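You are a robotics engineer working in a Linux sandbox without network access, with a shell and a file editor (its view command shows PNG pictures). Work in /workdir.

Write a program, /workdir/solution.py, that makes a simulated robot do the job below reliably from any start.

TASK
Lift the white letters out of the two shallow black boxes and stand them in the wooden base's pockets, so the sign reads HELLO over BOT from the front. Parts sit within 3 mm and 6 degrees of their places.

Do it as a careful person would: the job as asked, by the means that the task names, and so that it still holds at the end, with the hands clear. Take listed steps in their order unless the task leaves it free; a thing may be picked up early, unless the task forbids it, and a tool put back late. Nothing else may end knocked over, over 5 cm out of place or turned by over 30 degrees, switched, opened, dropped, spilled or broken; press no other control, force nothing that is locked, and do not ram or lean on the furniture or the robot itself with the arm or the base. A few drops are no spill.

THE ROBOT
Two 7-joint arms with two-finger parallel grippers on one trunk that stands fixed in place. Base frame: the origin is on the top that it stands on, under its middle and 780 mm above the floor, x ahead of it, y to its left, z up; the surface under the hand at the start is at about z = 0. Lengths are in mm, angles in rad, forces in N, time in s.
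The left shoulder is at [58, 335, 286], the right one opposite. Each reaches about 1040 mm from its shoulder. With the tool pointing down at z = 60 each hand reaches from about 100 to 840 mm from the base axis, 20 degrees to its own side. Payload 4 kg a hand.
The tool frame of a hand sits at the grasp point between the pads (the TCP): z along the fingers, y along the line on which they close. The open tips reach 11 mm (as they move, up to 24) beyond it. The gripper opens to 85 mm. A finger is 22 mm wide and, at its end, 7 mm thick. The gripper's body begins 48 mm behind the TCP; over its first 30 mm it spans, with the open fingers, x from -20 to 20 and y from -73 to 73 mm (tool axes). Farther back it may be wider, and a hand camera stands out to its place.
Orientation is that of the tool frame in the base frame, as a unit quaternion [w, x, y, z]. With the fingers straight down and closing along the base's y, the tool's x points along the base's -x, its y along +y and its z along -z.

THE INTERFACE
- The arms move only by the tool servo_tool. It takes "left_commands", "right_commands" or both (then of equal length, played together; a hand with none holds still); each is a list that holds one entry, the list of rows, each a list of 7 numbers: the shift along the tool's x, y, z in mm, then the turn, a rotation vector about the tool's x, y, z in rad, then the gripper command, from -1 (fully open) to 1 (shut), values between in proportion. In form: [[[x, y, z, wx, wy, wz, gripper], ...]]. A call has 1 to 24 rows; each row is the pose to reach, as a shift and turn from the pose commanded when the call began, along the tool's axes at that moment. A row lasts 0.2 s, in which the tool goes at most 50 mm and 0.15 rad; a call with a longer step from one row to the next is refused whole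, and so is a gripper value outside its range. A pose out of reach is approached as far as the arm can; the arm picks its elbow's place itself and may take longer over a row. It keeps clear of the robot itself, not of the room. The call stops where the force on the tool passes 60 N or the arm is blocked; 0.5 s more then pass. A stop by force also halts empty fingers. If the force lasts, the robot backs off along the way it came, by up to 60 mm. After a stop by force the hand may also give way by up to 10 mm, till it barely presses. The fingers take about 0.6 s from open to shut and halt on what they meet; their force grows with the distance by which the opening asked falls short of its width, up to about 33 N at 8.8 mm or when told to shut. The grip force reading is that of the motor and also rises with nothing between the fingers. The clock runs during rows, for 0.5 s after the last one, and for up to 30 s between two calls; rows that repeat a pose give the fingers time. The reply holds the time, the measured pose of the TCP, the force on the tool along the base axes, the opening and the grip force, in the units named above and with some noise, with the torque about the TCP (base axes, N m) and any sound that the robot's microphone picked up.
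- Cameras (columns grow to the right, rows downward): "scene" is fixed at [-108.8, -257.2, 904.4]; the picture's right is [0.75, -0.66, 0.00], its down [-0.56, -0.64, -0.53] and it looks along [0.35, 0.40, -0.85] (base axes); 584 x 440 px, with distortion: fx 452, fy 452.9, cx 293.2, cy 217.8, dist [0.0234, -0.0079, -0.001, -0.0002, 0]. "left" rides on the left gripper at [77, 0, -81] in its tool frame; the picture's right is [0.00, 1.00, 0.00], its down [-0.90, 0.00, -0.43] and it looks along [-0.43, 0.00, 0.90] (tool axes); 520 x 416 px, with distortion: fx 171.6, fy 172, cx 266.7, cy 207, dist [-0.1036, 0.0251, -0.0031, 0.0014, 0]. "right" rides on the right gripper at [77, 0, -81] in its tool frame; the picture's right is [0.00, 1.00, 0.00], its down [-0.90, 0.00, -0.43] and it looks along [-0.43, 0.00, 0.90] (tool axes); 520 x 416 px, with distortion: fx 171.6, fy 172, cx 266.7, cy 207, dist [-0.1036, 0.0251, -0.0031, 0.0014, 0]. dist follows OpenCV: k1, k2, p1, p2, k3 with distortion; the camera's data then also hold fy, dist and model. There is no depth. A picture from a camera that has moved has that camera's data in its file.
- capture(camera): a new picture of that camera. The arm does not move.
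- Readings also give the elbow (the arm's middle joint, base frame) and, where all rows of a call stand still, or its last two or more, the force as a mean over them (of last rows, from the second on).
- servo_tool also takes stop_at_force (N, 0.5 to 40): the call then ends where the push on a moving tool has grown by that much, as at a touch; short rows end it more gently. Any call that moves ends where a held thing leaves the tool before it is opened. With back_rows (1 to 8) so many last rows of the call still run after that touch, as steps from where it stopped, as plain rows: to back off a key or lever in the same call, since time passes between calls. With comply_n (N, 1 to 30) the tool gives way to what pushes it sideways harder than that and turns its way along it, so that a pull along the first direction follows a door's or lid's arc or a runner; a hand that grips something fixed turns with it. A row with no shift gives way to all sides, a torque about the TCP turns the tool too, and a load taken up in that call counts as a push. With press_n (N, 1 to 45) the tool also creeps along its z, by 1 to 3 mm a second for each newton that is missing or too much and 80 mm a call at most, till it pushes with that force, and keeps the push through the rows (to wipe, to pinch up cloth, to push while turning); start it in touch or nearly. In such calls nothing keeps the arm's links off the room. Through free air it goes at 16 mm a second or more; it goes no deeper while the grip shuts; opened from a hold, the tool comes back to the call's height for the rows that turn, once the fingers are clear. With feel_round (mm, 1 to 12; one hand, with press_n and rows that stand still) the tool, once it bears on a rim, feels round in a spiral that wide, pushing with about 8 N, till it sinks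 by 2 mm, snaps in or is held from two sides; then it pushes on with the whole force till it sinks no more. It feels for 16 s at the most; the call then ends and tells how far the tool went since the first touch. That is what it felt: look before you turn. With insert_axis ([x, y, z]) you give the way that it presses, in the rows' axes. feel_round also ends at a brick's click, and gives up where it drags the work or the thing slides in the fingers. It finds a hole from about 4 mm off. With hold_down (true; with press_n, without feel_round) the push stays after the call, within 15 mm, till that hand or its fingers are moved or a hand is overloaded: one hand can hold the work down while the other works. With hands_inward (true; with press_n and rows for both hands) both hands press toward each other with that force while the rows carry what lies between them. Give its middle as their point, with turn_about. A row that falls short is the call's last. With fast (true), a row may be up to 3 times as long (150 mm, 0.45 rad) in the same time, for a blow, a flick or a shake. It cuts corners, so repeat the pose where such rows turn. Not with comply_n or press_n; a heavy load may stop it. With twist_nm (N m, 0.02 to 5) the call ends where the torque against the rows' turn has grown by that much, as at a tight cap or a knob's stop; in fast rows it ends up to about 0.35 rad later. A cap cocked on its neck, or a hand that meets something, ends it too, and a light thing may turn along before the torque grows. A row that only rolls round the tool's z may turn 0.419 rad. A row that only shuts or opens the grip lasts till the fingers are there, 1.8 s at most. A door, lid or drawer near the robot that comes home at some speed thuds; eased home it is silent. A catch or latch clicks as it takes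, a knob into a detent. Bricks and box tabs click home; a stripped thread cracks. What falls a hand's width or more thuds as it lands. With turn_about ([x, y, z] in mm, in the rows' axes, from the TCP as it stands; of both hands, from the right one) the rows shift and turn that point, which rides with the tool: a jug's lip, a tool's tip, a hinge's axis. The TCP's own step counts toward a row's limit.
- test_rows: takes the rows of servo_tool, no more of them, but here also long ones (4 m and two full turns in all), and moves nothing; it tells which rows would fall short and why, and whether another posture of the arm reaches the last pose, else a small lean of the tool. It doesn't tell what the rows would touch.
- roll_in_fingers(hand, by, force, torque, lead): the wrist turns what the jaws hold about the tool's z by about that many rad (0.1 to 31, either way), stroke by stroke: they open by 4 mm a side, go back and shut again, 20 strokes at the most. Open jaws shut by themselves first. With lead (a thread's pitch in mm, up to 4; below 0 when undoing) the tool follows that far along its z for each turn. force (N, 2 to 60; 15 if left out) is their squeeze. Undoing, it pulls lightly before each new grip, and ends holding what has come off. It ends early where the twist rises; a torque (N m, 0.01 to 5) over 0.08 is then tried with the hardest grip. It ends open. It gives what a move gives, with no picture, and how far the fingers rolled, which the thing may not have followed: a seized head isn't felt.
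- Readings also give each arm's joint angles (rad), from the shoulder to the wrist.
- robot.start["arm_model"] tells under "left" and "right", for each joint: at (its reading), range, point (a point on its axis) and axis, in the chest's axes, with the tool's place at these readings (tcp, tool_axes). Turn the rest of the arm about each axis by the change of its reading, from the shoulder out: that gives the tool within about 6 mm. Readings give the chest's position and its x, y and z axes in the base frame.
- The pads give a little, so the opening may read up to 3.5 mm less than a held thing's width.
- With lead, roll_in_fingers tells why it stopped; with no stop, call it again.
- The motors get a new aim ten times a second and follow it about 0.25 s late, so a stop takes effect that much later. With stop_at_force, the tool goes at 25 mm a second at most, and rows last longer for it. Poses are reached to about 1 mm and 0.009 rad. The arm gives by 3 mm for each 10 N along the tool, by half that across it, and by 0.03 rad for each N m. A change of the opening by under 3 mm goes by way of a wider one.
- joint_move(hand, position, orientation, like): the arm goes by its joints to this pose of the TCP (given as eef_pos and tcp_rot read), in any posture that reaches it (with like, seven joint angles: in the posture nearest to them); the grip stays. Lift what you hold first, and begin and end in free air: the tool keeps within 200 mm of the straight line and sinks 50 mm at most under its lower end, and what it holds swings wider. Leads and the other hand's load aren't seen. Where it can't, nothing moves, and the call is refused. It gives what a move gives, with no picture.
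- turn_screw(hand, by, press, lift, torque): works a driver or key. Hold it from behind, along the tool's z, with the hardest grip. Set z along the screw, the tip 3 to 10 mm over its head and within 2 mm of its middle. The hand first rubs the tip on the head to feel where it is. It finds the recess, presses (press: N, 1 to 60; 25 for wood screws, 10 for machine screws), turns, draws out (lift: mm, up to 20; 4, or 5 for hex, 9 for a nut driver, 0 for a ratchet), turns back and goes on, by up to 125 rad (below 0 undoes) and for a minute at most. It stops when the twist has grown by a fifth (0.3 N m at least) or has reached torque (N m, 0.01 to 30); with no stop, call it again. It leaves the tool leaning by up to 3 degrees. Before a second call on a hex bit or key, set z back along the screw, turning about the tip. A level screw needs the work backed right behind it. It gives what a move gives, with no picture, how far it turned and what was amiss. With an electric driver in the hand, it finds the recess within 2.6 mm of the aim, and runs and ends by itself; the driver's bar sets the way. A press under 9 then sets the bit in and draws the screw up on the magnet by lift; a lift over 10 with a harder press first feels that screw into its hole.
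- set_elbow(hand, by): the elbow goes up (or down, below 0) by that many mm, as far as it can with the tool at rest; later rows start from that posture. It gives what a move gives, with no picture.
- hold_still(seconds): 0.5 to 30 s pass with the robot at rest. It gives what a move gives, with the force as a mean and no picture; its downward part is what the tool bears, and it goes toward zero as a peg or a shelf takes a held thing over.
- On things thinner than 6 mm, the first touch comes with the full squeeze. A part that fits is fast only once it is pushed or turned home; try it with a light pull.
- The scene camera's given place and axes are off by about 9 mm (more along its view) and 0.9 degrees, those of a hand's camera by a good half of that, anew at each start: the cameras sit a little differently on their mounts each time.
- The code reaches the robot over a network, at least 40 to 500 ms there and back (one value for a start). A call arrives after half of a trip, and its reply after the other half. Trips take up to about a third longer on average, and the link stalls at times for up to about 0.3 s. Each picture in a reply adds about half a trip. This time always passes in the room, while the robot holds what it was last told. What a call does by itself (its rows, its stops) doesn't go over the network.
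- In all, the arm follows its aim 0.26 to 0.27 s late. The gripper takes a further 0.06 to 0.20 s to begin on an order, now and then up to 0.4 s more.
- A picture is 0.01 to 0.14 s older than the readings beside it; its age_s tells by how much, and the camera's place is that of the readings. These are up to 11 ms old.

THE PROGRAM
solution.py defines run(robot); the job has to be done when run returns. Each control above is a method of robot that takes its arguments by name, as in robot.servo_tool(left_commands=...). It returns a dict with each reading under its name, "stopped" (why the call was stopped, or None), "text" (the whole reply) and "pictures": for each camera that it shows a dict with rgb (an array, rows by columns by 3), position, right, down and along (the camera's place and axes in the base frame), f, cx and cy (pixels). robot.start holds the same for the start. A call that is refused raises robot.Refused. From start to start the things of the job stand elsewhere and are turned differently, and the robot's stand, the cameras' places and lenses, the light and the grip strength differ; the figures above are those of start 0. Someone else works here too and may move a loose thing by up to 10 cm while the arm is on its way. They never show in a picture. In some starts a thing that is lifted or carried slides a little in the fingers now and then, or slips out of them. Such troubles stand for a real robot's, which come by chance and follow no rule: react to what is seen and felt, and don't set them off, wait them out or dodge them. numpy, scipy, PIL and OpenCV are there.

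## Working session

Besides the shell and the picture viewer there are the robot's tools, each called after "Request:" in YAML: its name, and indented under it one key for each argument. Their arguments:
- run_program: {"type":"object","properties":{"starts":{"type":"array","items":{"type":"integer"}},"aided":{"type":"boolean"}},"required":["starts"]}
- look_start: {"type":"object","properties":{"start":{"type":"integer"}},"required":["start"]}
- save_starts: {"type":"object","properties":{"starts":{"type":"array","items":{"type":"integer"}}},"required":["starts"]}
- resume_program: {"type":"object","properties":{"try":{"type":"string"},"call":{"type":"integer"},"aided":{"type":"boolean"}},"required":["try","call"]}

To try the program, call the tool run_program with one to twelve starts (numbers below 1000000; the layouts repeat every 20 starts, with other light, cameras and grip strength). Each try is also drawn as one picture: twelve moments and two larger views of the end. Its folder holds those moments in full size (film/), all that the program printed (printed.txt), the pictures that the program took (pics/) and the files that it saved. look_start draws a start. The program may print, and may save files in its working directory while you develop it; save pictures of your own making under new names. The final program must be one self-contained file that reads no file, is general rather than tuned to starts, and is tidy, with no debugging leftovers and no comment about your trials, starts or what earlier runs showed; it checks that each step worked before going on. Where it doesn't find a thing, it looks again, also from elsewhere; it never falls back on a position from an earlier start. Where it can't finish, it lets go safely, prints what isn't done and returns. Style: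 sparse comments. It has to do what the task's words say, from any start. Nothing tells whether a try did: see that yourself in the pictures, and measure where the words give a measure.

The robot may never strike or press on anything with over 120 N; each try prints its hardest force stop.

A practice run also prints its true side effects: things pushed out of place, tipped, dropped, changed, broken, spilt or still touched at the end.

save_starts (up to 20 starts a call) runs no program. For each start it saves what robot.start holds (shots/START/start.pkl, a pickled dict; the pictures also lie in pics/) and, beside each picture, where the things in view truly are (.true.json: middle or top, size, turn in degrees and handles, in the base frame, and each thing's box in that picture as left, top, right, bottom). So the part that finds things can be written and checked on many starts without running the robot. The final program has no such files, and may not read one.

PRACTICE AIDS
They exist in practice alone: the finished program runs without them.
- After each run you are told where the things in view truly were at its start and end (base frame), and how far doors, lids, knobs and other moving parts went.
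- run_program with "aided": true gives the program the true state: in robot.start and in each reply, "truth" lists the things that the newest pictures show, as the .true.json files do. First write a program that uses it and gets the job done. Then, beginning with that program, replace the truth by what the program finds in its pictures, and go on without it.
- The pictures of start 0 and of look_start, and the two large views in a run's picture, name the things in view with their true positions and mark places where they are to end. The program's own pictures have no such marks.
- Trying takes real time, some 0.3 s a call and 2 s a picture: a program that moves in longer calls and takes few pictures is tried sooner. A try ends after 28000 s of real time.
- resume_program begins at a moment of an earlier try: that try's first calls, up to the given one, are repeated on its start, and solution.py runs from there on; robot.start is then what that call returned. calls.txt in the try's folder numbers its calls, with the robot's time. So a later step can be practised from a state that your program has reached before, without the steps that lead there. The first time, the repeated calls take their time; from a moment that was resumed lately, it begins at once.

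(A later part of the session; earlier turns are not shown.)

```bash
cd /workdir && sed -n 1,520p solution.py
```

```text
"""Stands the white letters in the wooden base's pockets: HELLO over BOT.

Letters and base are found by fitting their edge models to hand camera pictures.
Lengths are in mm. A letter's frame has x along the reading direction, y to its back, z up.
"""
import collections
import contextlib
import functools
import itertools

import cv2
import numpy as np
from scipy.spatial.transform import Rotation

UP = np.array([0.0, 0.0, 1.0])


def rot(vector):
    return cv2.Rodrigues(np.asarray(vector, float))[0]


def turn_of(matrix):
    return Rotation.from_matrix(matrix).as_rotvec()


def rx(degrees):
    return rot([np.radians(degrees), 0, 0])


def ry(degrees):
    return rot([0, np.radians(degrees), 0])


def rz(degrees):
    return rot([0, 0, np.radians(degrees)])


def frame(rotation=np.eye(3), position=(0, 0, 0)):
    pose = np.eye(4)
    pose[:3, :3], pose[:3, 3] = rotation, position
    return pose


def inverse(pose):
    return frame(pose[:3, :3].T, -pose[:3, :3].T @ pose[:3, 3])


def apply(pose, points):
    return np.asarray(points, float) @ pose[:3, :3].T + pose[:3, 3]


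def shifted(pose, by):
    return frame(pose[:3, :3], pose[:3, 3] + by)


def at_height(pose, z):
    return shifted(pose, UP * (z - pose[2, 3]))


def heading(vector):
    return np.degrees(np.arctan2(vector[1], vector[0]))


def unit(vectors):
    return vectors / (np.linalg.norm(vectors, axis=-1, keepdims=True) + 1e-12)


def apart(a, b):
    """Distance in mm and angle in degrees between two poses."""
    return np.linalg.norm(a[:3, 3] - b[:3, 3]), np.degrees(np.linalg.norm(turn_of(a[:3, :3].T @ b[:3, :3])))


def close(a, b, distance, degrees):
    return np.all(np.less(apart(a, b), (distance, degrees)))


def span(a, b):
    """Level distance between points."""
    return np.linalg.norm(np.asarray(a)[..., :2] - np.asarray(b)[..., :2], axis=-1)


def slant(directions):
    """Angle in degrees from straight down."""
    return np.degrees(np.arccos(np.clip(-directions[..., 2], -1, 1)))


class Trouble(Exception):
    """A step did not work."""


# ---------------------------------------------------------------- shapes

THICK, HIGH, BEVEL = 34.0, 60.0, 0.25
BOX_FLOOR, BOX_RIM = 36.0, 66.0
BASE_TOP, POCKET_DEPTH = 78.0, 8.0


def arc(x, z, half_x, half_z, first, last, count, power=2.0):
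    angles = np.radians(np.linspace(first, last, count))
    return [(x + half_x * np.sign(c) * abs(c) ** (2 / power), z + half_z * np.sign(s) * abs(s) ** (2 / power))
            for c, s in zip(np.cos(angles), np.sin(angles))]


# Outer rings run counterclockwise, holes clockwise.
OUTLINES = {
    "H": [[(-28.3, -30), (-10.5, -30), (-10.5, -5.2), (10.5, -5.2), (10.5, -30), (28.3, -30), (28.3, 30), (10.5, 30),
           (10.5, 9), (-10.5, 9), (-10.5, 30), (-28.3, 30)]],
    "E": [[(-24.9, -30), (24.9, -30), (24.9, -16.8), (-6.8, -16.8), (-6.8, -5.9), (21, -5.9), (21, 6.3), (-6.8, 6.3),
           (-6.8, 17.9), (24, 17.9), (24, 30), (-24.9, 30)]],
    "L": [[(-23.3, -30), (23.2, -30), (23.2, -15.7), (-5.2, -15.7), (-5.2, 30), (-23.3, 30)]],
    "O": [arc(0, 0, 30.6, 30.1, 7.5, 352.5, 24, 2.35), arc(0, 0, 12.2, 16.7, 345, 15, 12, 2.3)],
    "B": [[(-27.1, -30), *arc(8, -13.2, 20, 16.8, -90, 60, 7, 2.25), *arc(6.5, 15.5, 16.5, 14.5, -45, 90, 6, 2.2),
           (-27.1, 30)],
          [(-9.2, 7.8), (-9.2, 18.6), *arc(0.3, 13.2, 6, 5.4, 90, -90, 5)],
          [(-9.2, -18.7), (-9.2, -4.6), *arc(2, -11.6, 7.9, 7.05, 90, -90, 5)]],
    "T": [[(-10.9, -30), (10.9, -30), (10.9, 15.7), (28, 15.7), (28, 30), (-28, 30), (-28, 15.7), (-10.9, 15.7)]],
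}

# Letter, middle of the pocket's mouth in the base's frame, and the pocket's width.
POCKETS = [("H", (-137.6, 41, 78), 58), ("E", (-68.8, 41, 78), 50.7), ("L", (0, 41, 78), 47.8),
           ("L", (68.8, 41, 78), 47.8), ("O", (137.6, 41, 78), 47.8),
           ("B", (-70.2, -43.6, 24), 51.6), ("O", (0, -43.6, 24), 45.8), ("T", (68.8, -43.6, 24), 23)]

# Letter, and where its middle belongs in the base's frame.
SEATS = ([(kind, (68.8 * (i - 2), 40.8, 100.0)) for i, kind in enumerate("HELLO")]
         + [(kind, (68.7 * (i - 1), -42.4, 46.0)) for i, kind in enumerate("BOT")])


def outside(excess):
    """Signed distance to a block, from how far a point exceeds each of its half sizes."""
    return np.linalg.norm(np.maximum(excess, 0), axis=-1) + np.minimum(excess.max(axis=-1), 0)


def block(points, low, high):
    return outside(np.maximum(np.subtract(low, points), points - np.asarray(high)))


class Shape:
    """Sample points along a body's edges, each with the normals of the two faces that meet there."""
    tone = None

    def __init__(self, edges, spacing):
        samples = []
        for start, end, first, second, sharp in edges:
            way = np.subtract(end, start)
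            count = max(1, round(np.linalg.norm(way) / spacing))
            samples += [np.r_[start + way * (i + 0.5) / count, way / count, first, second, sharp]
                        for i in range(count)]
        self.points, self.spans, self.first, self.second, sharp = np.split(np.array(samples), [3, 6, 9, 12], axis=1)
        self.sharp = sharp[:, 0] > 0
        self.radius = np.linalg.norm(self.points, axis=1).max()

    def hides(self, points, eye, steps=np.arange(2, 100, 4.5)):
        rays = points[:, None] + unit(eye - points)[:, None] * steps[:, None]
        return self.contains(rays).any(axis=1)

    def contains(self, points):
        return self.distance(points) < -0.3

    def facing(self, eye):
        """Indices of the samples that show as an edge from this point of the body's frame."""
        sight = unit(eye - self.points)
        first, second = (sight * self.first).sum(axis=1), (sight * self.second).sum(axis=1)
        front, back = np.maximum(first, second), np.minimum(first, second)
        shown = np.flatnonzero((front > 0) & ((back <= 0) | self.sharp & (back > 0.12)))
        lifted = self.points[shown] + 0.4 * (self.first[shown] + self.second[shown])
        return shown[~self.hides(lifted, eye)]


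def rectangle(x0, x1, y0, y1, z, outward=1, sharp=False):
    corners = np.array([(x0, y0, z), (x1, y0, z), (x1, y1, z), (x0, y1, z)], float)
    return [(a, b, UP, outward * unit(np.cross(b - a, UP)), sharp) for a, b in zip(corners, np.roll(corners, -1, 0))]


class LetterShape(Shape):
    CELL, EXTENT = 0.5, 70

    def __init__(self, rings, symmetries):
        self.symmetries = [np.eye(3)] + symmetries
        edges, depth = [], np.array([0, THICK / 2 - BEVEL, 0])
        for ring in rings:
            corners = np.insert(np.array(ring, float), 1, 0, axis=1)
            following = np.roll(corners, -1, axis=0)
            normals = unit(np.cross(depth, following - corners))
            for a, b, normal, before in zip(corners, following, normals, np.roll(normals, 1, axis=0)):
                edges += [(a + side, b + side, normal, unit(side), True) for side in (depth, -depth)]
                edges.append((a - depth, a + depth, normal, before, normal @ before < 0.6))
        super().__init__(edges, 3.5)
        self.corners = np.array([(x, y, z) for x, z in rings[0] for y in (-THICK / 2, THICK / 2)])
        solid = np.zeros((round(2 * self.EXTENT / self.CELL) + 1,) * 2, np.uint8)
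        cv2.fillPoly(solid, [np.int32(np.round((np.array(ring) + self.EXTENT) / self.CELL)) for ring in rings], 1)
        inner, outer = (cv2.distanceTransform(mask, cv2.DIST_L2, 5) for mask in (solid, 1 - solid))
        self.field = (outer - np.maximum(inner - 1, 0)) * self.CELL
        inside = np.array(list(itertools.product(range(-30, 31, 3), (-12, 0, 12), range(-30, 31, 3))))
        self.core = inside[self.distance(inside) < -4]
        self.weight_point = np.insert(np.argwhere(solid).mean(axis=0)[::-1] * self.CELL - self.EXTENT, 1, 0)
        self.rests, self.steady_rests = (self._rests(np.float32(rings[0]), margin) for margin in (0, 6))

    def _rests(self, ring, margin):
        """The rotations in which the letter lies flat, or stands with its weight this far inside its footing."""
        hull = np.insert(cv2.convexHull(ring)[:, 0], 1, 0, axis=1) - self.weight_point
        standing = [ry(np.degrees(np.arctan2(b[2] - a[2], b[0] - a[0]))) for a, b in zip(hull, np.roll(hull, -1, 0))
                    if np.linalg.norm(b - a) > 7 and min(-a @ unit(b - a), b @ unit(b - a)) > margin]
        return self.distinct([np.eye(3), rx(90), rx(-90)] + standing, 3)

    def distinct(self, rotations, degrees):
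        """Drops the rotations that put the same side up as an earlier one."""
        kept, ups = [], np.zeros((1, 3))
        for rotation in rotations:
            if (ups @ rotation[2]).max() < np.cos(np.radians(degrees)):
                kept.append(rotation)
                ups = np.vstack([ups, rotation[2] @ self.symmetries])
        return kept

    def resting(self, rotation, spot):
        """The pose with this rotation that rests on the given spot."""
        return frame(rotation, spot - UP * (self.corners @ rotation[2]).min())

    def profile(self, points):
        cells = ((points[..., ::2].clip(-self.EXTENT, self.EXTENT) + self.EXTENT) / self.CELL + 0.5).astype(int)
        return self.field[cells[..., 1], cells[..., 0]]

    def contains(self, points):
        return (np.abs(points[..., 1]) < THICK / 2) & (self.profile(points) < -0.3)

    def distance(self, points):
        return outside(np.stack([self.profile(points), np.abs(points[..., 1]) - THICK / 2], axis=-1))


class BaseShape(Shape):
    tone = np.array([0.0, 1.0])

    def __init__(self):
        edges = rectangle(-181, 181, 5, 77.4, 78, sharp=True)
        edges += [edge for edge in rectangle(-180.6, 180.6, -77.4, 5, 23.3, sharp=True) if edge[3][1] < 0.5]
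        for _, (x, y, z), width in POCKETS:
            edges += rectangle(x - width / 2, x + width / 2, y - 17.6, y + 17.6, z - 1.4, outward=-1)
        super().__init__(edges, 5)

    def distance(self, points):
        return np.minimum(block(points, (-180, 5, -50), (180, 77, 78)), block(points, (-180, -77, -50), (180, 77, 24)))


class BoxShape(Shape):
    tone = np.array([-1.0, 0.0])

    def __init__(self):
        super().__init__(rectangle(-90, 90, -87, 87, BOX_RIM, sharp=True), 5)

    def distance(self, points):
        return np.maximum(block(points, (-95, -93, -50), (95, 93, BOX_RIM)),
                          -block(points, (-88, -86, BOX_FLOOR), (88, 86, 500)))


SYMMETRIES = {"H": [rz(180)], "T": [rz(180)], "O": [rz(180), rx(180), ry(180)]}
LETTERS = {kind: LetterShape(rings, SYMMETRIES.get(kind, [])) for kind, rings in OUTLINES.items()}
BASE, BOX = BaseShape(), BoxShape()


class Thing:
    def __init__(self, shape, pose, kind=None):
        self.shape, self.pose, self.kind = shape, pose, kind
        self.score = self.match = self.seen = 0.0
        self.seat = None

    @property
    def place(self):
        return self.pose[:3, 3]

    def distance(self, points):
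        return self.shape.distance(apply(inverse(self.pose), points))

    def heights(self):
        return apply(self.pose, self.shape.corners)[:, 2]


# ---------------------------------------------------------------- pictures

FOCAL, CENTRE, SIZE = 215.0, np.array([325.0, 265.0]), (650, 400)
DIRECTIONS = 8
CAMERA_IN_TOOL = np.array([77.0, 0.0, -81.0])

# How far a fit may shift (mm) and turn (degrees) a thing, along and about x, y and z.
FIXED_HEIGHT = (15, 15, 0.01, 0.01, 0.01, 10)
RESTING = (10, 10, 1.0, 0.6, 0.6, 10)
FREE = (10, 10, 10, 10, 10, 10)
NEARBY = (3, 3, 2, 3, 3, 3)
IN_FINGERS = (8, 0.7, 12, 1.0, 8, 1.0)


def sample(image, spots):
    flat = np.float32(spots).reshape(-1, spots.shape[-2], 2)
    return cv2.remap(image, flat, None, cv2.INTER_LINEAR).reshape(spots.shape[:-1] + image.shape[2:])


class View:
    """A hand camera's picture, undistorted, with its gradients of brightness and of wood colour."""

    def __init__(self, arm, picture):
        self.arm, self.tool, self.opening = arm, arm.pose, arm.width
        u, _, v = np.linalg.svd(np.array([picture["right"], picture["down"], picture["along"]], float).T)
        self.nominal = frame(u @ v, picture["position"])
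        lens = np.array([[picture["f"], 0, picture["cx"]], [0, picture["fy"], picture["cy"]], [0, 0, 1]])
        pinhole = np.array([[FOCAL, 0, CENTRE[0]], [0, FOCAL, CENTRE[1]], [0, 0, 1]])
        maps = cv2.initUndistortRectifyMap(lens, np.array(picture["dist"]), None, pinhole, SIZE, cv2.CV_32FC1)
        rgb = cv2.remap(np.float32(picture["rgb"]), *maps, cv2.INTER_CUBIC, borderMode=cv2.BORDER_REPLICATE)
        rgb = cv2.GaussianBlur(rgb, (0, 0), 0.8).clip(0)
        self.grey = rgb.mean(axis=2)
        cast = np.median((rgb[:260, :, 0] + 5) / (rgb[:260, :, 2] + 5)).clip(0.8, 1.25)
        self.wood = rgb[..., 0] - cast * rgb[..., 2]
        self.white = rgb.min(axis=2) / np.percentile(rgb.min(axis=2), 99.7)
        self.gradient = np.dstack([cv2.Scharr(channel, cv2.CV_32F, dx, 1 - dx) / 32
                                   for channel in (self.grey, np.float32(0.7) * self.wood) for dx in (1, 0)])
        self._gaps = None

    @property
    def pose(self):
        return self.nominal @ frame(rot(self.arm.mount[3:]), self.arm.mount[:3])

    def project(self, points):
        local = apply(inverse(self.pose), points)
        return FOCAL * local[..., :2] / np.maximum(local[..., 2:], 1) + CENTRE

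    def slopes(self, points):
        """Derivative of the pixel by the point, [n, 2, 3]."""
        pose = self.pose
        local = apply(inverse(pose), points)
        depth = np.maximum(local[:, 2], 1)[:, None, None]
        return FOCAL / depth * (pose[:3, :2].T - local[:, :2, None] / depth * pose[:3, 2])

    def shows(self, points):
        """Which points lie in the picture and not behind the hand."""
        pixels = self.project(points)
        shown = np.all((pixels > 8) & (pixels < np.subtract(SIZE, 8)), axis=-1)
        shown &= (points - self.pose[:3, 3]) @ self.pose[:3, 2] > 20
        eye = apply(inverse(self.tool), self.pose[:3, 3])
        rays = apply(inverse(self.tool), points) - eye
        for plane in (12, -12):
            passing = eye + rays * np.minimum((eye[0] - plane) / np.maximum(-rays[..., :1], 1e-3), 1)
            beside = np.abs(passing[..., 1]) > self.opening / 2 + 1.5
            shown &= ~((passing[..., 0] < 13) & (passing[..., 2] < 27) & (beside | (passing[..., 2] < -38)))
        return shown

    @property
    def gaps(self):
        """For each direction, every pixel's distance to the nearest edge of that direction."""
        if self._gaps is None:
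            g = self.gradient
            g = np.where((np.hypot(g[..., 0], g[..., 1]) > np.hypot(g[..., 2], g[..., 3]))[..., None],
                         g[..., :2], g[..., 2:])
            scaled = np.int16(g * (4000 / (self.grey + 40))[..., None])
            edges = cv2.Canny(scaled[..., 0].copy(), scaled[..., 1].copy(), 70, 130, L2gradient=True) > 0
            angle = np.arctan2(g[..., 1], g[..., 0])
            self._gaps = np.array([
                cv2.distanceTransform(np.uint8(~edges | (np.abs(np.sin(angle - k * np.pi / DIRECTIONS)) > 0.37)),
                                      cv2.DIST_L2, 5) for k in range(DIRECTIONS)]).clip(0, 50)
        return self._gaps


def expected_edges(shape, pose, view, others=()):
    """The shape's edge samples in this view: points, pixels, unit normals, pixel slopes and lengths in pixels."""
    eye = view.pose[:3, 3]
    index = shape.facing(apply(inverse(pose), eye))
    points = apply(pose, shape.points[index])
    shown = view.shows(points)
    for other in others:
        near = np.flatnonzero(shown & (np.linalg.norm(points - other.place, axis=1) < other.shape.radius + 90))
        if len(near):
            into = inverse(other.pose)
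            shown[near] = ~other.shape.hides(apply(into, points[near]), apply(into, eye))
            if shape is BASE:
                shown[near] &= other.distance(points[near]) > 4
    index, points = index[shown], points[shown]
    slopes = view.slopes(points)
    spans = np.einsum("nij,nj->ni", slopes, shape.spans[index] @ pose[:3, :3].T)
    normals = unit(spans[:, ::-1] * [1, -1])
    outward = np.einsum("nij,nj->ni", slopes, shape.second[index] @ pose[:3, :3].T)
    normals *= np.where((normals * outward).sum(axis=1) < 0, -1, 1)[:, None]
    return points, view.project(points), normals, slopes, np.linalg.norm(spans, axis=1)


def matched_edges(thing, view, reach, others):
    """Per edge sample: point, pixel shift per mm, offset of the edge found, its clarity (0 to 1) and length."""
    points, pixels, normals, slopes, lengths = expected_edges(thing.shape, thing.pose, view, others)
    if not len(points):
        return points, points, lengths, lengths, lengths
    steps = np.arange(-reach - 1, reach + 1.01, 0.5)
    spots = pixels[:, None] + normals[:, None] * steps[:, None]
    gradient = sample(view.gradient, spots).reshape(*spots.shape[:2], 2, 2)
    across = np.einsum("nsci,ni->nsc", gradient, normals)
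    along = np.einsum("nsci,ni->nsc", gradient, normals[:, ::-1] * [1, -1])
    if thing.shape.tone is None:
        across, along = np.linalg.norm(across, axis=2), np.linalg.norm(along, axis=2)
    else:
        across, along = -across @ thing.shape.tone, np.abs(along @ thing.shape.tone)
    strength = np.maximum(across - 1.2 * along, 0) / (sample(view.grey, spots) + 40)
    before, middle, after = across[:, :-2], across[:, 1:-1], across[:, 2:]
    clarity = ((middle >= before) & (middle > after)) * (strength ** 2 / (strength ** 2 + 0.02 ** 2))[:, 1:-1]
    offsets = steps[1:-1] + 0.25 * (before - after) / np.minimum(before - 2 * middle + after, -1e-6)
    best = np.arange(len(points)), np.argmax(clarity * (1 + np.sqrt(strength[:, 1:-1]))
                                             / (1 + (steps[1:-1] / reach) ** 2), axis=1)
    return points, np.einsum("ni,nij->nj", normals, slopes), offsets[best].clip(-99, 99), clarity[best], lengths


def robust_solve(rows, offsets, weights, tolerance, spread, so_far):
    step = np.zeros(len(spread))
    for _ in range(4):
        trust = weights / (1 + ((offsets - rows @ step) / tolerance) ** 2)
        step = np.linalg.solve(rows.T @ (rows * trust[:, None]) + np.diag(spread ** -2.0),
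                               rows.T @ (trust * offsets) - so_far / spread ** 2)
    return step


def in_radians(spread):
    return np.r_[spread[:3], np.radians(spread[3:])]


def nudged(pose, twist, axes=np.eye(3)):
    return frame(rot(axes @ twist[3:]) @ pose[:3, :3], pose[:3, 3] + axes @ twist[:3])


def rate(thing, views, others=()):
    """Sets the thing's match (the share of its edges that show) and score (edge length found less missing)."""
    found = total = 0.0
    for view in views:
        _, _, offsets, clarity, lengths = matched_edges(thing, view, 2, others)
        found += (lengths * clarity / (1 + (offsets / 1.2) ** 4)).sum()
        total += lengths.sum()
    thing.seen, thing.match, thing.score = total, found / (total + 1), found - 0.45 * total
    return thing


def refine(thing, views, spread, others=(), reaches=(4, 3, 2, 2), axes=np.eye(3)):
    """A copy of the thing, moved so that its edges lie on those in the views."""
    thing, so_far = Thing(thing.shape, thing.pose, thing.kind), np.zeros(6)
    for reach in reaches:
        points, shifts, offsets, clarity, lengths = map(
            np.concatenate, zip(*[matched_edges(thing, view, reach, others) for view in views]))
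        rows = np.c_[shifts @ axes, np.cross(points - thing.place, shifts) @ axes]
        step = robust_solve(rows, offsets, clarity * lengths / 4, reach / 3, in_radians(spread), so_far)
        thing.pose, so_far = nudged(thing.pose, step, axes), so_far + step
    return rate(thing, views, others)


def calibrate(base, views):
    """Fits the base's pose together with how each hand camera sits on its mount."""
    arms = list(dict.fromkeys(view.arm for view in views))
    spread = np.concatenate([in_radians(FIXED_HEIGHT)] + [in_radians((5, 5, 10, 0.6, 0.6, 0.6))] * len(arms))
    for reach in (14, 12, 9, 6, 4, 3, 2, 2):
        parts = []
        for view in views:
            points, shifts, offsets, clarity, lengths = matched_edges(base, view, reach, ())
            axes, eye, first = view.pose[:3, :3], view.pose[:3, 3], 6 + 6 * arms.index(view.arm)
            rows = np.zeros((len(points), len(spread)))
            rows[:, :6] = np.c_[shifts, np.cross(points - base.place, shifts)]
            rows[:, first:first + 6] = -np.c_[shifts @ axes, np.cross(points - eye, shifts) @ axes]
            parts.append((rows, offsets, clarity * lengths / 4))
        step = robust_solve(*map(np.concatenate, zip(*parts)), reach / 3, spread,
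                            np.concatenate([np.zeros(6)] + [arm.mount for arm in arms]))
        base.pose = nudged(base.pose, step[:6])
        for arm, change in zip(arms, step[6:].reshape(-1, 6)):
            arm.mount = arm.mount + change
    return rate(base, views)


def grid(radius, step, height=0.0):
    across = np.arange(-(radius // step), radius // step + 1) * step
    up = np.arange(-(height // step), height // step + 1) * step
    shifts = np.array(list(itertools.product(across, across, up)), float)
    return shifts[np.hypot(shifts[:, 0], shifts[:, 1]) <= radius]


def sweep(shape, poses, shifts, views, blur, keep, differ=(8, 17)):
    """Tries every pose at every shift; gives the best few that differ from each other."""
    scores = np.zeros((len(poses), len(shifts)))
    for view in views:
        nearness = (1 / (1 + (view.gaps / np.float32(blur)) ** 2) - np.float32(0.45)).ravel()
        for row, pose in zip(scores, poses):
            _, pixels, normals, slopes, lengths = (part[::2] for part in expected_edges(shape, pose, view))
            spots = np.int32(np.float32(slopes) @ np.float32(shifts.T) + np.float32(pixels[..., None] + 0.5))
            direction = np.int32(np.round(np.arctan2(normals[:, 1], normals[:, 0]) * DIRECTIONS / np.pi)) % DIRECTIONS
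            row += np.float32(lengths) @ nearness[(direction[:, None] * SIZE[1] + spots[:, 1].clip(0, SIZE[1] - 1))
                                                  * SIZE[0] + spots[:, 0].clip(0, SIZE[0] - 1)]
    best = []
    for i in np.argsort(-scores.max(axis=1))[:12 * keep]:
        pose = shifted(poses[i], shifts[scores[i].argmax()])
        if len(best) < keep and not any(close(pose, other, *differ) for other in best):
            best.append(pose)
    return best


# ---------------------------------------------------------------- finding things

def from_above(views, shade, centre, radius, z, step):
    """Level grid points round the centre, and their shade in each view (nan where it doesn't show them)."""
    across = np.arange(-radius, radius + 1, step)
    points = np.dstack([*np.meshgrid(centre[0] + across, centre[1] + across), np.full((len(across),) * 2, z)])
    return points, np.array([np.where(view.shows(points), sample(np.float32(shade(view)), view.project(points)), np.nan)
                             for view in views])


def peaks(points, values, least, gap, count):
    points, values, found = points.reshape(-1, 3), values.ravel().copy(), []
    while len(found) < count and values.max() > least:
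        found.append(points[values.argmax()])
        values[np.linalg.norm(points - found[-1], axis=1) < gap] = -np.inf
    return found


def best_fit(shape, starts, views, spread, others=(), kind=None, reaches=(4, 3, 2, 2)):
    return max((refine(Thing(shape, pose, kind), views, spread, others, reaches) for pose in starts),
               key=lambda thing: thing.score)


def find_base(views):
    points, shades = from_above(views, lambda view: view.wood > 0.28 * view.grey + 15, (350, 0), 450, 50, 5)
    share = cv2.blur(np.nan_to_num(shades).max(axis=0), (61, 25)[::-1])
    fits = []
    for spot in peaks(points, share, 0.2, 120, 3):
        poses = [frame(rz(yaw), (*spot[:2], 0)) for yaw in range(0, 360, 3)]
```

```bash
cd /workdir && sed -n 520,1010p solution.py
```

```text
        poses = [frame(rz(yaw), (*spot[:2], 0)) for yaw in range(0, 360, 3)]
        starts = sweep(BASE, poses, grid(70, 5), views, 5, 4)
        fits.append(best_fit(BASE, starts, views, FIXED_HEIGHT, reaches=(12, 9, 6, 4, 3)))
    return max(fits, key=lambda thing: thing.match, default=None)


def box_spots(views, base):
    """The middles of the two black patches with white in them that lie nearest the base's ends."""
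    black = from_above(views, lambda view: view.grey < 0.6 * np.median(view.grey[:260]), base.place, 560, 60, 5)[1]
    points, white = from_above(views, lambda view: view.white > 0.7, base.place, 560, 60, 5)
    black, white = (cv2.blur(np.nan_to_num(shades).transpose(1, 2, 0), (33, 33)) for shades in (black, white))
    share = (black + np.minimum(white, 0.35) - 3 * np.maximum(0.06 - white, 0)).reshape(*points.shape[:2], -1)
    near = (np.linalg.norm(points[..., :2] - base.place[:2], axis=2) < 450) & (base.distance(points) > 70)
    return peaks(points, share.max(axis=2) * near, 0.45, 260, 2)


def find_box(views, spot):
    for radius in (80, 24):
        poses = [frame(rz(yaw), (*spot[:2], 0)) for yaw in range(0, 180, 3)]
        starts = sweep(BOX, poses, grid(radius, 4), views, 3, 5)
        box = best_fit(BOX, starts + [pose @ frame(rz(90)) for pose in starts], views, FIXED_HEIGHT,
                       reaches=(6, 4, 3, 2))
        spot = box.place
    return box


def white_spots(views, centre, radius, heights, known):
    """Points in free space round the centre, and how white they look in the views that no known letter blocks."""
    masked = {view: np.float32(view.white.clip(0, 0.8) / 0.8) for view in views}
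    for view, letter in itertools.product(views, [thing for thing in known if thing.kind]):
        corners = apply(letter.pose, 1.05 * letter.shape.corners)
        if view.shows(corners).any():
            cv2.fillConvexPoly(masked[view], cv2.convexHull(np.int32(view.project(corners).clip(-999, 1999))), np.nan)
    points, values = [], []
    for z in heights:
        level, shades = from_above(views, masked.get, centre, radius, z, 3)
        white = np.nan_to_num(shades, nan=1).min(axis=0) * (np.isfinite(shades).sum(axis=0) >= min(2, len(views)))
        for thing in known:
            white[thing.distance(level) < 3] = 0
        points.append(level)
        values.append(cv2.blur(white, (5, 5)) * (span(level, centre) < radius))
    return np.array(points), np.array(values)


def fit_resting(kind, rest, spot, views, others):
    shape = LETTERS[kind]
    poses = [shape.resting(rz(yaw) @ rest, spot) for yaw in range(0, 360, 6)]
    return best_fit(shape, sweep(shape, poses, grid(33, 3), views, 2, 4), views, RESTING, others, kind)


def fit_leaning(kind, spot, views, others):
    shape = LETTERS[kind]
    leans = shape.distinct([rx(a) @ ry(b) for a in sorted(range(-84, 85, 12), key=abs) for b in range(0, 360, 3)], 13)
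    poses = [frame(rz(yaw) @ lean, spot) for lean in leans for yaw in range(0, 360, 12)]
    starts = sweep(shape, poses, grid(24, 4, 20), views, 3, 30)
    return best_fit(shape, starts, views, FREE, others, kind, (6, 5, 4, 3, 2, 2))


def fit_at_seat(kind, seat_pose, views, others):
    """Fits a letter that is in its pocket or caught on the pocket's rim, and tells whether it is in."""
    axes = seat_pose[:3, :3]
    caught = ([frame(ry(angle), (angle / 2, 0, 3)) for angle in (-8, 8)]
              + [frame(rx(angle), (0, -angle / 2.5, 3)) for angle in (-12, 12)])
    spread = NEARBY[:4] + (10 if kind == "O" and len(views) > 1 else 3, 3)
    fits = [refine(Thing(LETTERS[kind], seat_pose @ start, kind), views, spread, others, axes=axes)
            for start in [np.eye(4), *caught]]
    fit = max(fits, key=lambda thing: thing.score + 12 * (thing is fits[0]))
    error = inverse(seat_pose) @ fit.pose
    level = slant(-error[:3, 2]) < (10 if kind == "O" else 4.5)
    return fit, level and fit.match > 0.45 and np.hypot(*error[:2, 3]) < 5 and abs(error[2, 3]) < 2.6


def fit_in_hand(letter, view, others):
    """Fits a held letter, which may have slid down or turned between the pads."""
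    axes = view.tool[:3, :3]
    round_rim = letter.kind == "O" and abs(letter.pose[:3, 1] @ axes[:, 1]) > 0.9
    spread = IN_FINGERS[:4] + (0.5 if round_rim else 8, 1.0)
    down = -axes[2] * [1, 0, 1]
    shifts = np.array([down * sink + np.cross(down, [0, aside, 0]) for sink in np.arange(-3, 40, 1.5)
                       for aside in np.arange(-12, 13, 1.5)]) @ axes.T
    poses = [nudged(letter.pose, np.radians([0, 0, 0, 0, pitch, 0]), axes)
             for pitch in ([0] if round_rim else range(-24, 25, 2))]
    starts = [letter.pose] + [shifted(letter.pose, -UP * sink) for sink in range(4, 30, 4)]
    starts += sweep(letter.shape, poses, shifts, [view], 1.5, 8, differ=(3, 4))

    def merit(fit):
        moved = fit.place - letter.place
        return (fit.score / 500 - 0.004 * (np.linalg.norm(moved[:2]) + apart(fit.pose, letter.pose)[1])
                - 0.001 * abs(moved[2]) - 0.01 * max(moved[2] - 2, 0))

    return max((refine(Thing(letter.shape, pose, letter.kind), [view], spread, others, (3, 2, 2), axes)
                for pose in starts), key=merit)


# ---------------------------------------------------------------- arms

OPEN, SHUT = 85.0, 0.0
TOOL_DOWN = np.diag([-1.0, 1.0, -1.0])
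TOWARD_TRUNK = np.radians(84)


def pointing_down(camera_side, lean=0.0):
    """Tool rotation with its camera toward the given heading; a lean above 0 raises the camera."""
    return rz(camera_side + 180) @ TOOL_DOWN @ ry(lean)


def way_out(tool):
    """The steepest direction along the pads."""
    return unit(UP - tool[2, 1] * tool[:3, 1])


@functools.lru_cache(None)
def hand_points(opening):
    """Points on the fingers, gripper, camera and wrist, in the tool's frame."""
    half = opening / 2
    tip = np.sqrt(57.15 ** 2 - (half - 4.9) ** 2) - 32
    finger = np.array([(20, 0, -48), (19, 13, -48), (11, half + 6, tip - 44), (11, half, tip - 37), (11, half, tip),
                       (11, half + 7.5, tip), (11, half + 8, tip - 18), (13, half + 14, tip - 30),
                       (14, half + 31, tip - 50), (20, 72, -76), (30, 45, -100)])
    outline = np.concatenate([np.linspace(a, b, int(np.linalg.norm(b - a) / 7) + 1, endpoint=False)
                              for a, b in zip(finger, finger[1:])])
    fingers = [outline * [across, side, 1] for across in (-1, -0.33, 0.33, 1) for side in (-1, 1)]
    wrist = [rz(angle) @ (radius, 0, z) for angle in range(0, 360, 30)
             for radius, z in ((40, -78), (42, -110), (50, -145), (50, -200), (60, -270), (60, -350))]
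    camera = CAMERA_IN_TOOL + 22 * np.array(list(itertools.product((-1, 0, 1), repeat=3)))
    housing = list(itertools.product((45, 62, 78), range(-50, 51, 20), (-132, -150, -168, -186)))
    return np.concatenate([*fingers, wrist, camera, housing])


class Arm:
    def __init__(self, robot, name):
        self.robot, self.name = robot, name
        self.side = 1 if name == "left" else -1
        self.mount = np.zeros(6)
        self.opening = OPEN
        self.parked = False
        self._read_model(robot.start)
        self._note(robot.start)

    def _read_model(self, start):
        model = start["arm_model"][self.name]
        chest = frame(np.array(start["chest axes"]).T, start["chest position"])
        pose, points, axes = chest, [], []
        for point, axis, at in zip(np.array(model["point"]), unit(np.array(model["axis"])), model["at"]):
            points.append(apply(pose, point))
            axes.append(pose[:3, :3] @ axis)
            back = rot(-at * axis)
            pose = pose @ frame(back, point - back @ point)
        upright = pose @ frame(np.array(model["tool_axes"]).T, model["tcp"])
        self.shoulder = np.array([*points[0][:2], points[1][2]])
        self.lengths = np.diff([points[1][2], points[3][2], points[5][2], upright[2, 3]])
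        self.signs = np.sign(np.array(axes)[:, 1] + np.array(axes)[:, 2])
        self.upright = upright[:3, :3]
        self.limits = np.array(model["range"])

    def _note(self, reply, asked=None):
        w, x, y, z = reply[self.name + "_tcp_rot"]
        self.pose = frame(Rotation.from_quat([x, y, z, w]).as_matrix(), reply[self.name + "_eef_pos"])
        self.joints = np.array(reply[self.name + "_joint angles"])
        self.width = reply[self.name + "_gripper_width"]
        self.stopped = reply["stopped"]

        # Rows count from the commanded pose, round which the measured one scatters.
        self.commanded = self.pose
        if asked is not None and not self.stopped and apart(asked, self.pose)[0] < 3:
            error = np.r_[self.pose[:3, 3] - asked[:3, 3], turn_of(self.pose[:3, :3] @ asked[:3, :3].T)]
            self.commanded = nudged(asked, 0.25 * error)

    def posture(self, pose):
        """Joint angles with the elbow up, or None where the pose is not well within reach."""
        upper, fore, hand = self.lengths
        wrist = pose[:3, 3] - hand * pose[:3, 2] - self.shoulder
        cosine = (wrist @ wrist - upper ** 2 - fore ** 2) / (2 * upper * fore)
        if not np.cos(self.limits[3, 1] - 0.045) < cosine < np.cos(0.4):
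            return None
        elbow = np.arccos(cosine)
        swing = np.arctan2(wrist[1], wrist[0])
        if -self.side * swing > TOWARD_TRUNK:
            return None
        lift = np.arctan2(np.hypot(*wrist[:2]), wrist[2]) - np.arctan2(fore * np.sin(elbow), upper + fore * cosine)
        m = (rot(UP * swing) @ rot([0, lift + elbow, 0])).T @ pose[:3, :3] @ self.upright.T
        joints = self.signs * [swing, lift, 0, elbow, np.arctan2(m[1, 2], m[0, 2]),
                               np.arccos(np.clip(m[2, 2], -1, 1)), np.arctan2(m[2, 1], -m[2, 0])]
        free = np.all(np.abs(joints[[0, 1, 4, 5, 6]]) < self.limits[[0, 1, 4, 5, 6], 1] - 0.12)
        return joints if free and joints[5] > 0.25 and abs(joints[4]) < 1.5 else None

    def _unwound_yaw(self, pose):
        joints = self.joints if pose is self.pose else self.posture(pose)
        if joints is None:
            near = heading(pose[:3, 3] - self.shoulder) - 90
        else:
            joints = joints * self.signs
            near = np.degrees(joints[0] + joints[2] + joints[4] * np.cos(joints[1] + joints[3]) - joints[6]) - 90
        return near + (heading(pose[:3, 1]) - near + 180) % 360 - 180

    def _line(self, start, goal, step):
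        """Poses along a straight line; the tool turns the way that keeps the last joint within its range."""
        yaws = [self._unwound_yaw(pose) for pose in (start, goal)]
        leans = [rz(-yaw) @ pose[:3, :3] for yaw, pose in zip(yaws, (start, goal))]
        lean = turn_of(leans[0].T @ leans[1])
        shift = goal[:3, 3] - start[:3, 3]
        turn = np.radians(abs(yaws[1] - yaws[0])) + np.linalg.norm(lean)
        count = max(1, int(np.ceil(1.25 * max(np.linalg.norm(shift) / step, turn / 0.135))))
        speed = np.minimum(1, np.minimum(np.arange(count) + 0.5, np.arange(count)[::-1] + 0.5) / (0.18 * count))
        return [frame(rz(yaws[0] + t * (yaws[1] - yaws[0])) @ leans[0] @ rot(t * lean), start[:3, 3] + t * shift)
                for t in np.cumsum(speed) / speed.sum()]

    def path(self, goals, step=38.0):
        return [pose for start, goal in zip([self.pose, *goals], goals) for pose in self._line(start, goal, step)]

    def _send(self, poses, **options):
        grip = float(np.clip(1 - 2 * self.opening / OPEN, -1, 1))
        steps = [inverse(self.commanded) @ pose for pose in poses]
        rows = [[*map(float, step[:3, 3]), *map(float, turn_of(step[:3, :3])), grip] for step in steps]
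        try:
            reply = self.robot.servo_tool(**{self.name + "_commands": [rows]}, **options)
        except self.robot.Refused as refusal:
            raise Trouble(f"the {self.name} arm refused a move: {refusal}") from None
        self._note(reply, None if "press_n" in options else poses[-1])

    def _follow(self, goals, step, **options):
        """Runs along straight lines through the goals. False where it was stopped or fell short."""
        poses = self.path(goals, step)
        while poses:
            part, poses = poses[:22], poses[22:]
            self._send(part + part[-1:], **options)
            if self.stopped or not close(self.pose, part[-1], 9, 3):
                return False
            poses = poses and self._line(self.pose, poses[0], step) + poses[1:]
        return True

    def move(self, *goals, step=38.0):
        if not self._follow(goals, step):
            raise Trouble(f"the {self.name} arm did not arrive ({self.stopped or 'out of reach'})")

    def creep(self, *goals):
        """Moves gently, and halts at the first touch."""
        self._follow(goals, 5.0, stop_at_force=6)

    def press_down(self, **options):
        self._send([self.commanded] * 5, press_n=10, insert_axis=(-self.pose[2, :3]).tolist(), **options)

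    def grip(self, opening):
        self.opening = opening
        self._send([self.commanded] * 3)

    def swing(self, goal):
        """Goes to the pose by the joints, into the posture with the elbow up."""
        like = self.posture(goal)
        if like is None:
            return False
        x, y, z, w = Rotation.from_matrix(goal[:3, :3]).as_quat().tolist()
        try:
            self._note(self.robot.joint_move(hand=self.name, position=goal[:3, 3].tolist(), orientation=[w, x, y, z],
                                             like=like.tolist()), goal)
        except self.robot.Refused:
            return False
        return not self.stopped and apart(self.pose, goal)[0] < 9

    def straighten(self):
        """Brings the elbow back up, after rising by as much as the tool dips on the way."""
        like = self.posture(self.pose)
        change = 0 if like is None else np.abs(like - self.joints).max()
        raised = shifted(self.pose, UP * min(55, 20 * change ** 2))
        if change > 0.8:
            self.move(raised)
        if change > 0.5:
            self.swing(raised)

    def view(self):
        return View(self, self.robot.capture(camera=self.name)["pictures"][self.name])

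    def parking_way(self):
        """Poses that lead round the outside of the shoulder, clear of the work."""
        foot = self.shoulder * [1, 1, 0]
        return [frame(pointing_down(self.side * camera), foot + rz(self.side * swing) @ [r, 0, z])
                for swing, r, z, camera in ((0, 200, 320, 0), (55, 180, 340, 10), (100, 200, 340, 100))]

    def unpark(self):
        if self.parked:
            self.move(*self.parking_way()[1::-1])
            self.parked = False


# ---------------------------------------------------------------- planning

APPROACH_GAP, RELEASE_GAP = 11, 7
REGRASP_COST = 40

Move = collections.namedtuple("Move", "arm letter grasp width goal")
Goal = collections.namedtuple("Goal", "pose seat cost")


@functools.lru_cache(None)
def grasps_of(kind, step=5, depths_each=3):
    """Tool poses in the letter's frame at which both pads bear on it, with their widths and costs."""
    shape, ticks = LETTERS[kind], np.arange(-32, 33)
    solid = shape.distance(np.stack(np.meshgrid(ticks, ticks, ticks, indexing="ij"), axis=-1)) <= 0
    asides, depths = np.arange(-24, 25, 2), np.arange(-42, 7, 4)
    pad_x, pad_z = np.meshgrid(np.linspace(-10, 10, 6), np.arange(-36, 21, 2))
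    on_pad = [(pad_z >= -12 - slide) & (pad_z <= 20 - slide) for slide in (0, 12, 24)]
    found = []
    for axis, angle in itertools.product(range(3), range(0, 360, step)):
        closing, forward = np.eye(3)[axis], rot(np.radians(angle) * np.eye(3)[axis])[:, axis - 1]
        sideways = np.cross(closing, forward)
        x, z = asides[:, None, None] + pad_x, depths[:, None, None, None] + pad_z
        cells = np.int32(np.round(np.delete(sideways, axis) * x[..., None] + np.delete(forward, axis) * z[..., None]))
        cells = tuple(np.moveaxis(cells.clip(-32, 32) + 32, -1, 0))
        faces = [np.where(np.moveaxis(solid, axis, -1), side * ticks, -99).max(axis=-1)[cells] for side in (1, -1)]
        reaches = [face[..., on_pad[0]].max(axis=-1) for face in faces]
        bears = np.all([(face > -99) & (np.abs(face - reach[..., None, None]) < 1.5)
                        for face, reach in zip(faces, reaches)], axis=0)
        shares = np.array([bears[..., part].mean(axis=-1) for part in on_pad])
        middle = (bears * x)[..., on_pad[0]].mean(axis=-1) / (shares[0] + 1e-9)
        costs = (12 * (1 - shares / 0.4).clip(0).sum(axis=0) + 0.5 * np.abs(middle - shape.weight_point @ sideways)
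                 + np.where(shares[0] < 0.1, np.inf, 0 if axis == 1 else 10))
        for i, row in enumerate(costs):
            for _ in range(depths_each):
                j = row.argmin()
                if np.isfinite(row[j]):
                    centre = asides[j] * sideways + depths[i] * forward + (reaches[0] - reaches[1])[i, j] / 2 * closing
                    found += [(frame(np.c_[sideways, closing, forward] * [flip, flip, 1], centre),
                               reaches[0][i, j] + reaches[1][i, j], row[j]) for flip in (1, -1)]
                    row[max(0, j - 3):j + 4] = np.inf
    return tuple(map(np.array, zip(*found)))


def lean_costs(grasps, pose, seat=None, steepest=73):
    """How awkward each grasp is for a letter at this pose. Into a seat it goes held by its faces."""
    lean = slant(grasps[:, :3, 2] @ pose[:3, :3].T)
    fits = lean < steepest if seat is None else (lean < 32) & (np.abs(grasps[:, 1, 1]) > 0.9)
    return np.where(fits, 0.3 * lean + (lean / 14) ** 2, np.inf)


class Scene:
    """What is known of the things on the table, and which moves fit between them."""

    def __init__(self, base, arms):
        self.base, self.arms = base, arms
        self.boxes, self.letters, self.failed_grasps = [], [], []
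        self.into_backdrop = inverse(base.pose)

    def others(self, letter=None):
        return [self.base, *self.boxes, *(other for other in self.letters if other is not letter)]

    def seat_poses(self, seat):
        kind, place = SEATS[seat]
        return [self.base.pose @ frame(turn, place) for turn in LETTERS[kind].symmetries]

    def loose_letters(self):
        return [letter for letter in self.letters if letter.seat is None]

    def empty_seats(self):
        return sorted(set(range(len(SEATS))) - {letter.seat for letter in self.letters})

    def room(self, points):
        """Distance to the leaflet's zone behind the base, to the bounds of the workplace and to the robot's posts."""
        x, y, z = np.moveaxis(apply(self.into_backdrop, points), -1, 0)
        posts = [(np.zeros(2), 65)] + [(arm.shoulder, 75) for arm in self.arms]
        return np.min([np.maximum(138 + 0.36 * z - y, z - 275), 670 - np.abs(x), 560 - y]
                      + [span(points, spot) - radius for spot, radius in posts], axis=0)

    def clearance(self, points, without=None):
        gap = points[:, 2].min()
        for thing in self.others(without):
            near = points[np.linalg.norm(points - thing.place, axis=1) < thing.shape.radius + 15]
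            gap = thing.distance(near).min(initial=gap)
        return gap

    def raised(self, tool, points, margin, within=np.inf, way=UP):
        """The tool pose, lifted till the points that it carries are above the base and the letters near it."""
        top = max([BASE_TOP] + [letter.heights().max() for letter in self.letters
                                if span(letter.place, tool[:3, 3]) < within])
        return shifted(tool, way / way[2] * max(0, top + margin - apply(tool, points)[:, 2].min()))

    def hover(self, tool, opening):
        return self.raised(tool, hand_points(opening), 16, 150, way_out(tool))

    def floors(self, place):
        """The heights of the surfaces round this place."""
        probes = np.r_[place[:2], 0] + grid(26, 13)
        tops = [np.zeros(len(probes))] + [z * (self.base.distance(probes + UP * (z - 1)) < 0) for z in (24, BASE_TOP)]
        tops += [BOX_FLOOR * (box.distance(probes + UP * (BOX_FLOOR - 1)) < 0) for box in self.boxes]
        return np.unique(np.max(tops, axis=0))

    def strain(self, arm, tool, width, gap, letter, pose):
        """The cost of having the hand round the letter at this pose; infinite where it can't get there."""
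        postures = []
        for rise in (0, 60, max(60, 215 - tool[2, 3])):
            postures.append(arm.posture(shifted(tool, UP * rise)))
            if postures[-1] is None:
                return np.inf
        hand = apply(tool, hand_points(width + gap))
        swept = np.concatenate([hand + rise * way_out(tool) for rise in (0, 8, 18, 30, 45, 65)])
        room = self.room(hand).min()
        if room < 0 or letter.shape.distance(apply(inverse(pose), swept)).min() < 2:
            return np.inf
        free = self.clearance(np.concatenate([swept, apply(tool, hand_points(width))]), letter)
        postures, failures = np.abs(postures), sum(close(tool, failed, 15, 20) for failed in self.failed_grasps)
        return (np.inf if free < 1.5 else 3 * max(0, gap - 3 - free) + 0.5 * max(0, 25 - room) + 12 * failures
                + 8 * max(0, postures[:, 6].max() - 1.7) + 30 * max(0, 0.9 - postures[:, 3].min()))

    def has_space(self, letter, pose, margin):
        """Whether the letter can come down to this pose."""
        points = np.concatenate([apply(pose, letter.shape.points) + UP * rise for rise in (0, 25, 50)])
        return all(other.distance(points).min() > margin for other in self.letters if other is not letter)

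    def admits(self, letter):
        """Whether a letter could be there without running into what is known."""
        core = apply(letter.pose, letter.shape.core)
        return self.clearance(core) > -6 and all(other.distance(core).min() > -1 for other in self.letters)

    def seat_goals(self, letter):
        """A back seat comes later than the one in front of it, which it would make hard to get at."""
        empty, goals = self.empty_seats(), []
        for seat in empty:
            x, y, _ = SEATS[seat][1]
            hampers = sum(np.interp(abs(SEATS[other][1][0] - x), (0, 70, 140), (150, 40, 8))
                          for other in empty if SEATS[other][1][1] < y)
            if SEATS[seat][0] == letter.kind:
                goals += [Goal(pose, seat, hampers + 0.06 * span(pose[:3, 3], letter.place))
                          for pose in self.seat_poses(seat) if self.has_space(letter, pose, 3)]
        return goals

    def box_goals(self, letter, box, rests):
        """Poses at the box's freest spot."""
        spots = apply(box.pose, [(*spot, BOX_FLOOR) for spot in itertools.product((0, -38, 38), repeat=2)])
        spot = max(spots, key=lambda spot: min([110] + [span(spot, other.place) for other in self.letters
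                                                       if other is not letter]) - 0.3 * span(spot, box.place))
        poses = [letter.shape.resting(rz(yaw) @ rest, spot) for rest in rests for yaw in range(0, 360, 30)]
        return [Goal(pose, None, 0.03 * span(spot, letter.place)) for pose in poses if self.has_space(letter, pose, 12)]

    def staging_goals(self, letter, box):
        """Poses in the box from which new grasps lead on to a seat, each with the cost of these moves."""
        arm = min(self.arms, key=lambda arm: span(box.place, arm.shoulder))
        grasps, widths, costs = grasps_of(letter.kind, 10, 1)

        def efforts(goal):
            row = lean_costs(grasps, goal.pose, goal.seat, 68)
            for k in np.flatnonzero(row < np.inf):
                row[k] += self.strain(arm, goal.pose @ grasps[k], widths[k], APPROACH_GAP, letter, goal.pose)
            return row

        stages, seats = self.box_goals(letter, box, letter.shape.steady_rests), self.seat_goals(letter)
        if not stages or not seats:
            return []
        table = np.array([efforts(goal) for goal in stages])
        onward = np.min([efforts(goal) + goal.cost for goal in seats], axis=0)
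        for _ in range(4):
            values = REGRASP_COST + (table + costs + onward).min(axis=1)
            onward = np.minimum(onward, (table + values[:, None]).min(axis=0))
        return [goal._replace(cost=goal.cost + value) for goal, value in zip(stages, values) if value < np.inf]

    def best_move(self, letter, goals, limit=np.inf, steepest=73):
        """The cheapest way to bring the letter to one of the goals with one grasp, and its cost."""
        grasps, widths, costs = grasps_of(letter.kind)
        costs = costs + lean_costs(grasps, letter.pose, steepest=steepest)
        table = np.full((len(self.arms), len(goals), len(grasps)), np.inf)
        for j, goal in enumerate(goals):
            table[:, j] = costs + goal.cost + lean_costs(grasps, goal.pose, goal.seat)
        for part, arm in zip(table, self.arms):
            part += 12 * arm.parked + 0.08 * span(letter.place, arm.shoulder)

        @functools.lru_cache(None)
        def pick_strain(i, k):
            return self.strain(self.arms[i], letter.pose @ grasps[k], widths[k], APPROACH_GAP, letter, letter.pose)

        best, hopeful = None, np.argwhere(table < limit)
        for i, j, k in hopeful[np.argsort(table[table < limit])].tolist():
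            if table[i, j, k] >= limit:
                break
            cost, pose = table[i, j, k] + pick_strain(i, k), goals[j].pose
            if cost < limit:
                cost += self.strain(self.arms[i], pose @ grasps[k], widths[k], RELEASE_GAP, letter, pose)
            if cost < limit:
                best, limit = Move(self.arms[i], letter, grasps[k], widths[k], goals[j]), cost
        return best, limit

    def plain_move(self, letters):
        """The best move that takes one of these letters straight to a seat."""
        best, limit = None, np.inf
        for letter in letters:
            move, limit = self.best_move(letter, self.seat_goals(letter), limit, 50)
            best = move or best
        return best

    def staged_move(self, letters):
        """The first move of a way to a seat that may set a letter down in a box for a new grasp."""
        for letter in letters:
            for box in sorted(self.boxes, key=lambda box: span(box.place, letter.place)):
                if move := self.best_move(letter, self.seat_goals(letter) + self.staging_goals(letter, box))[0]:
```

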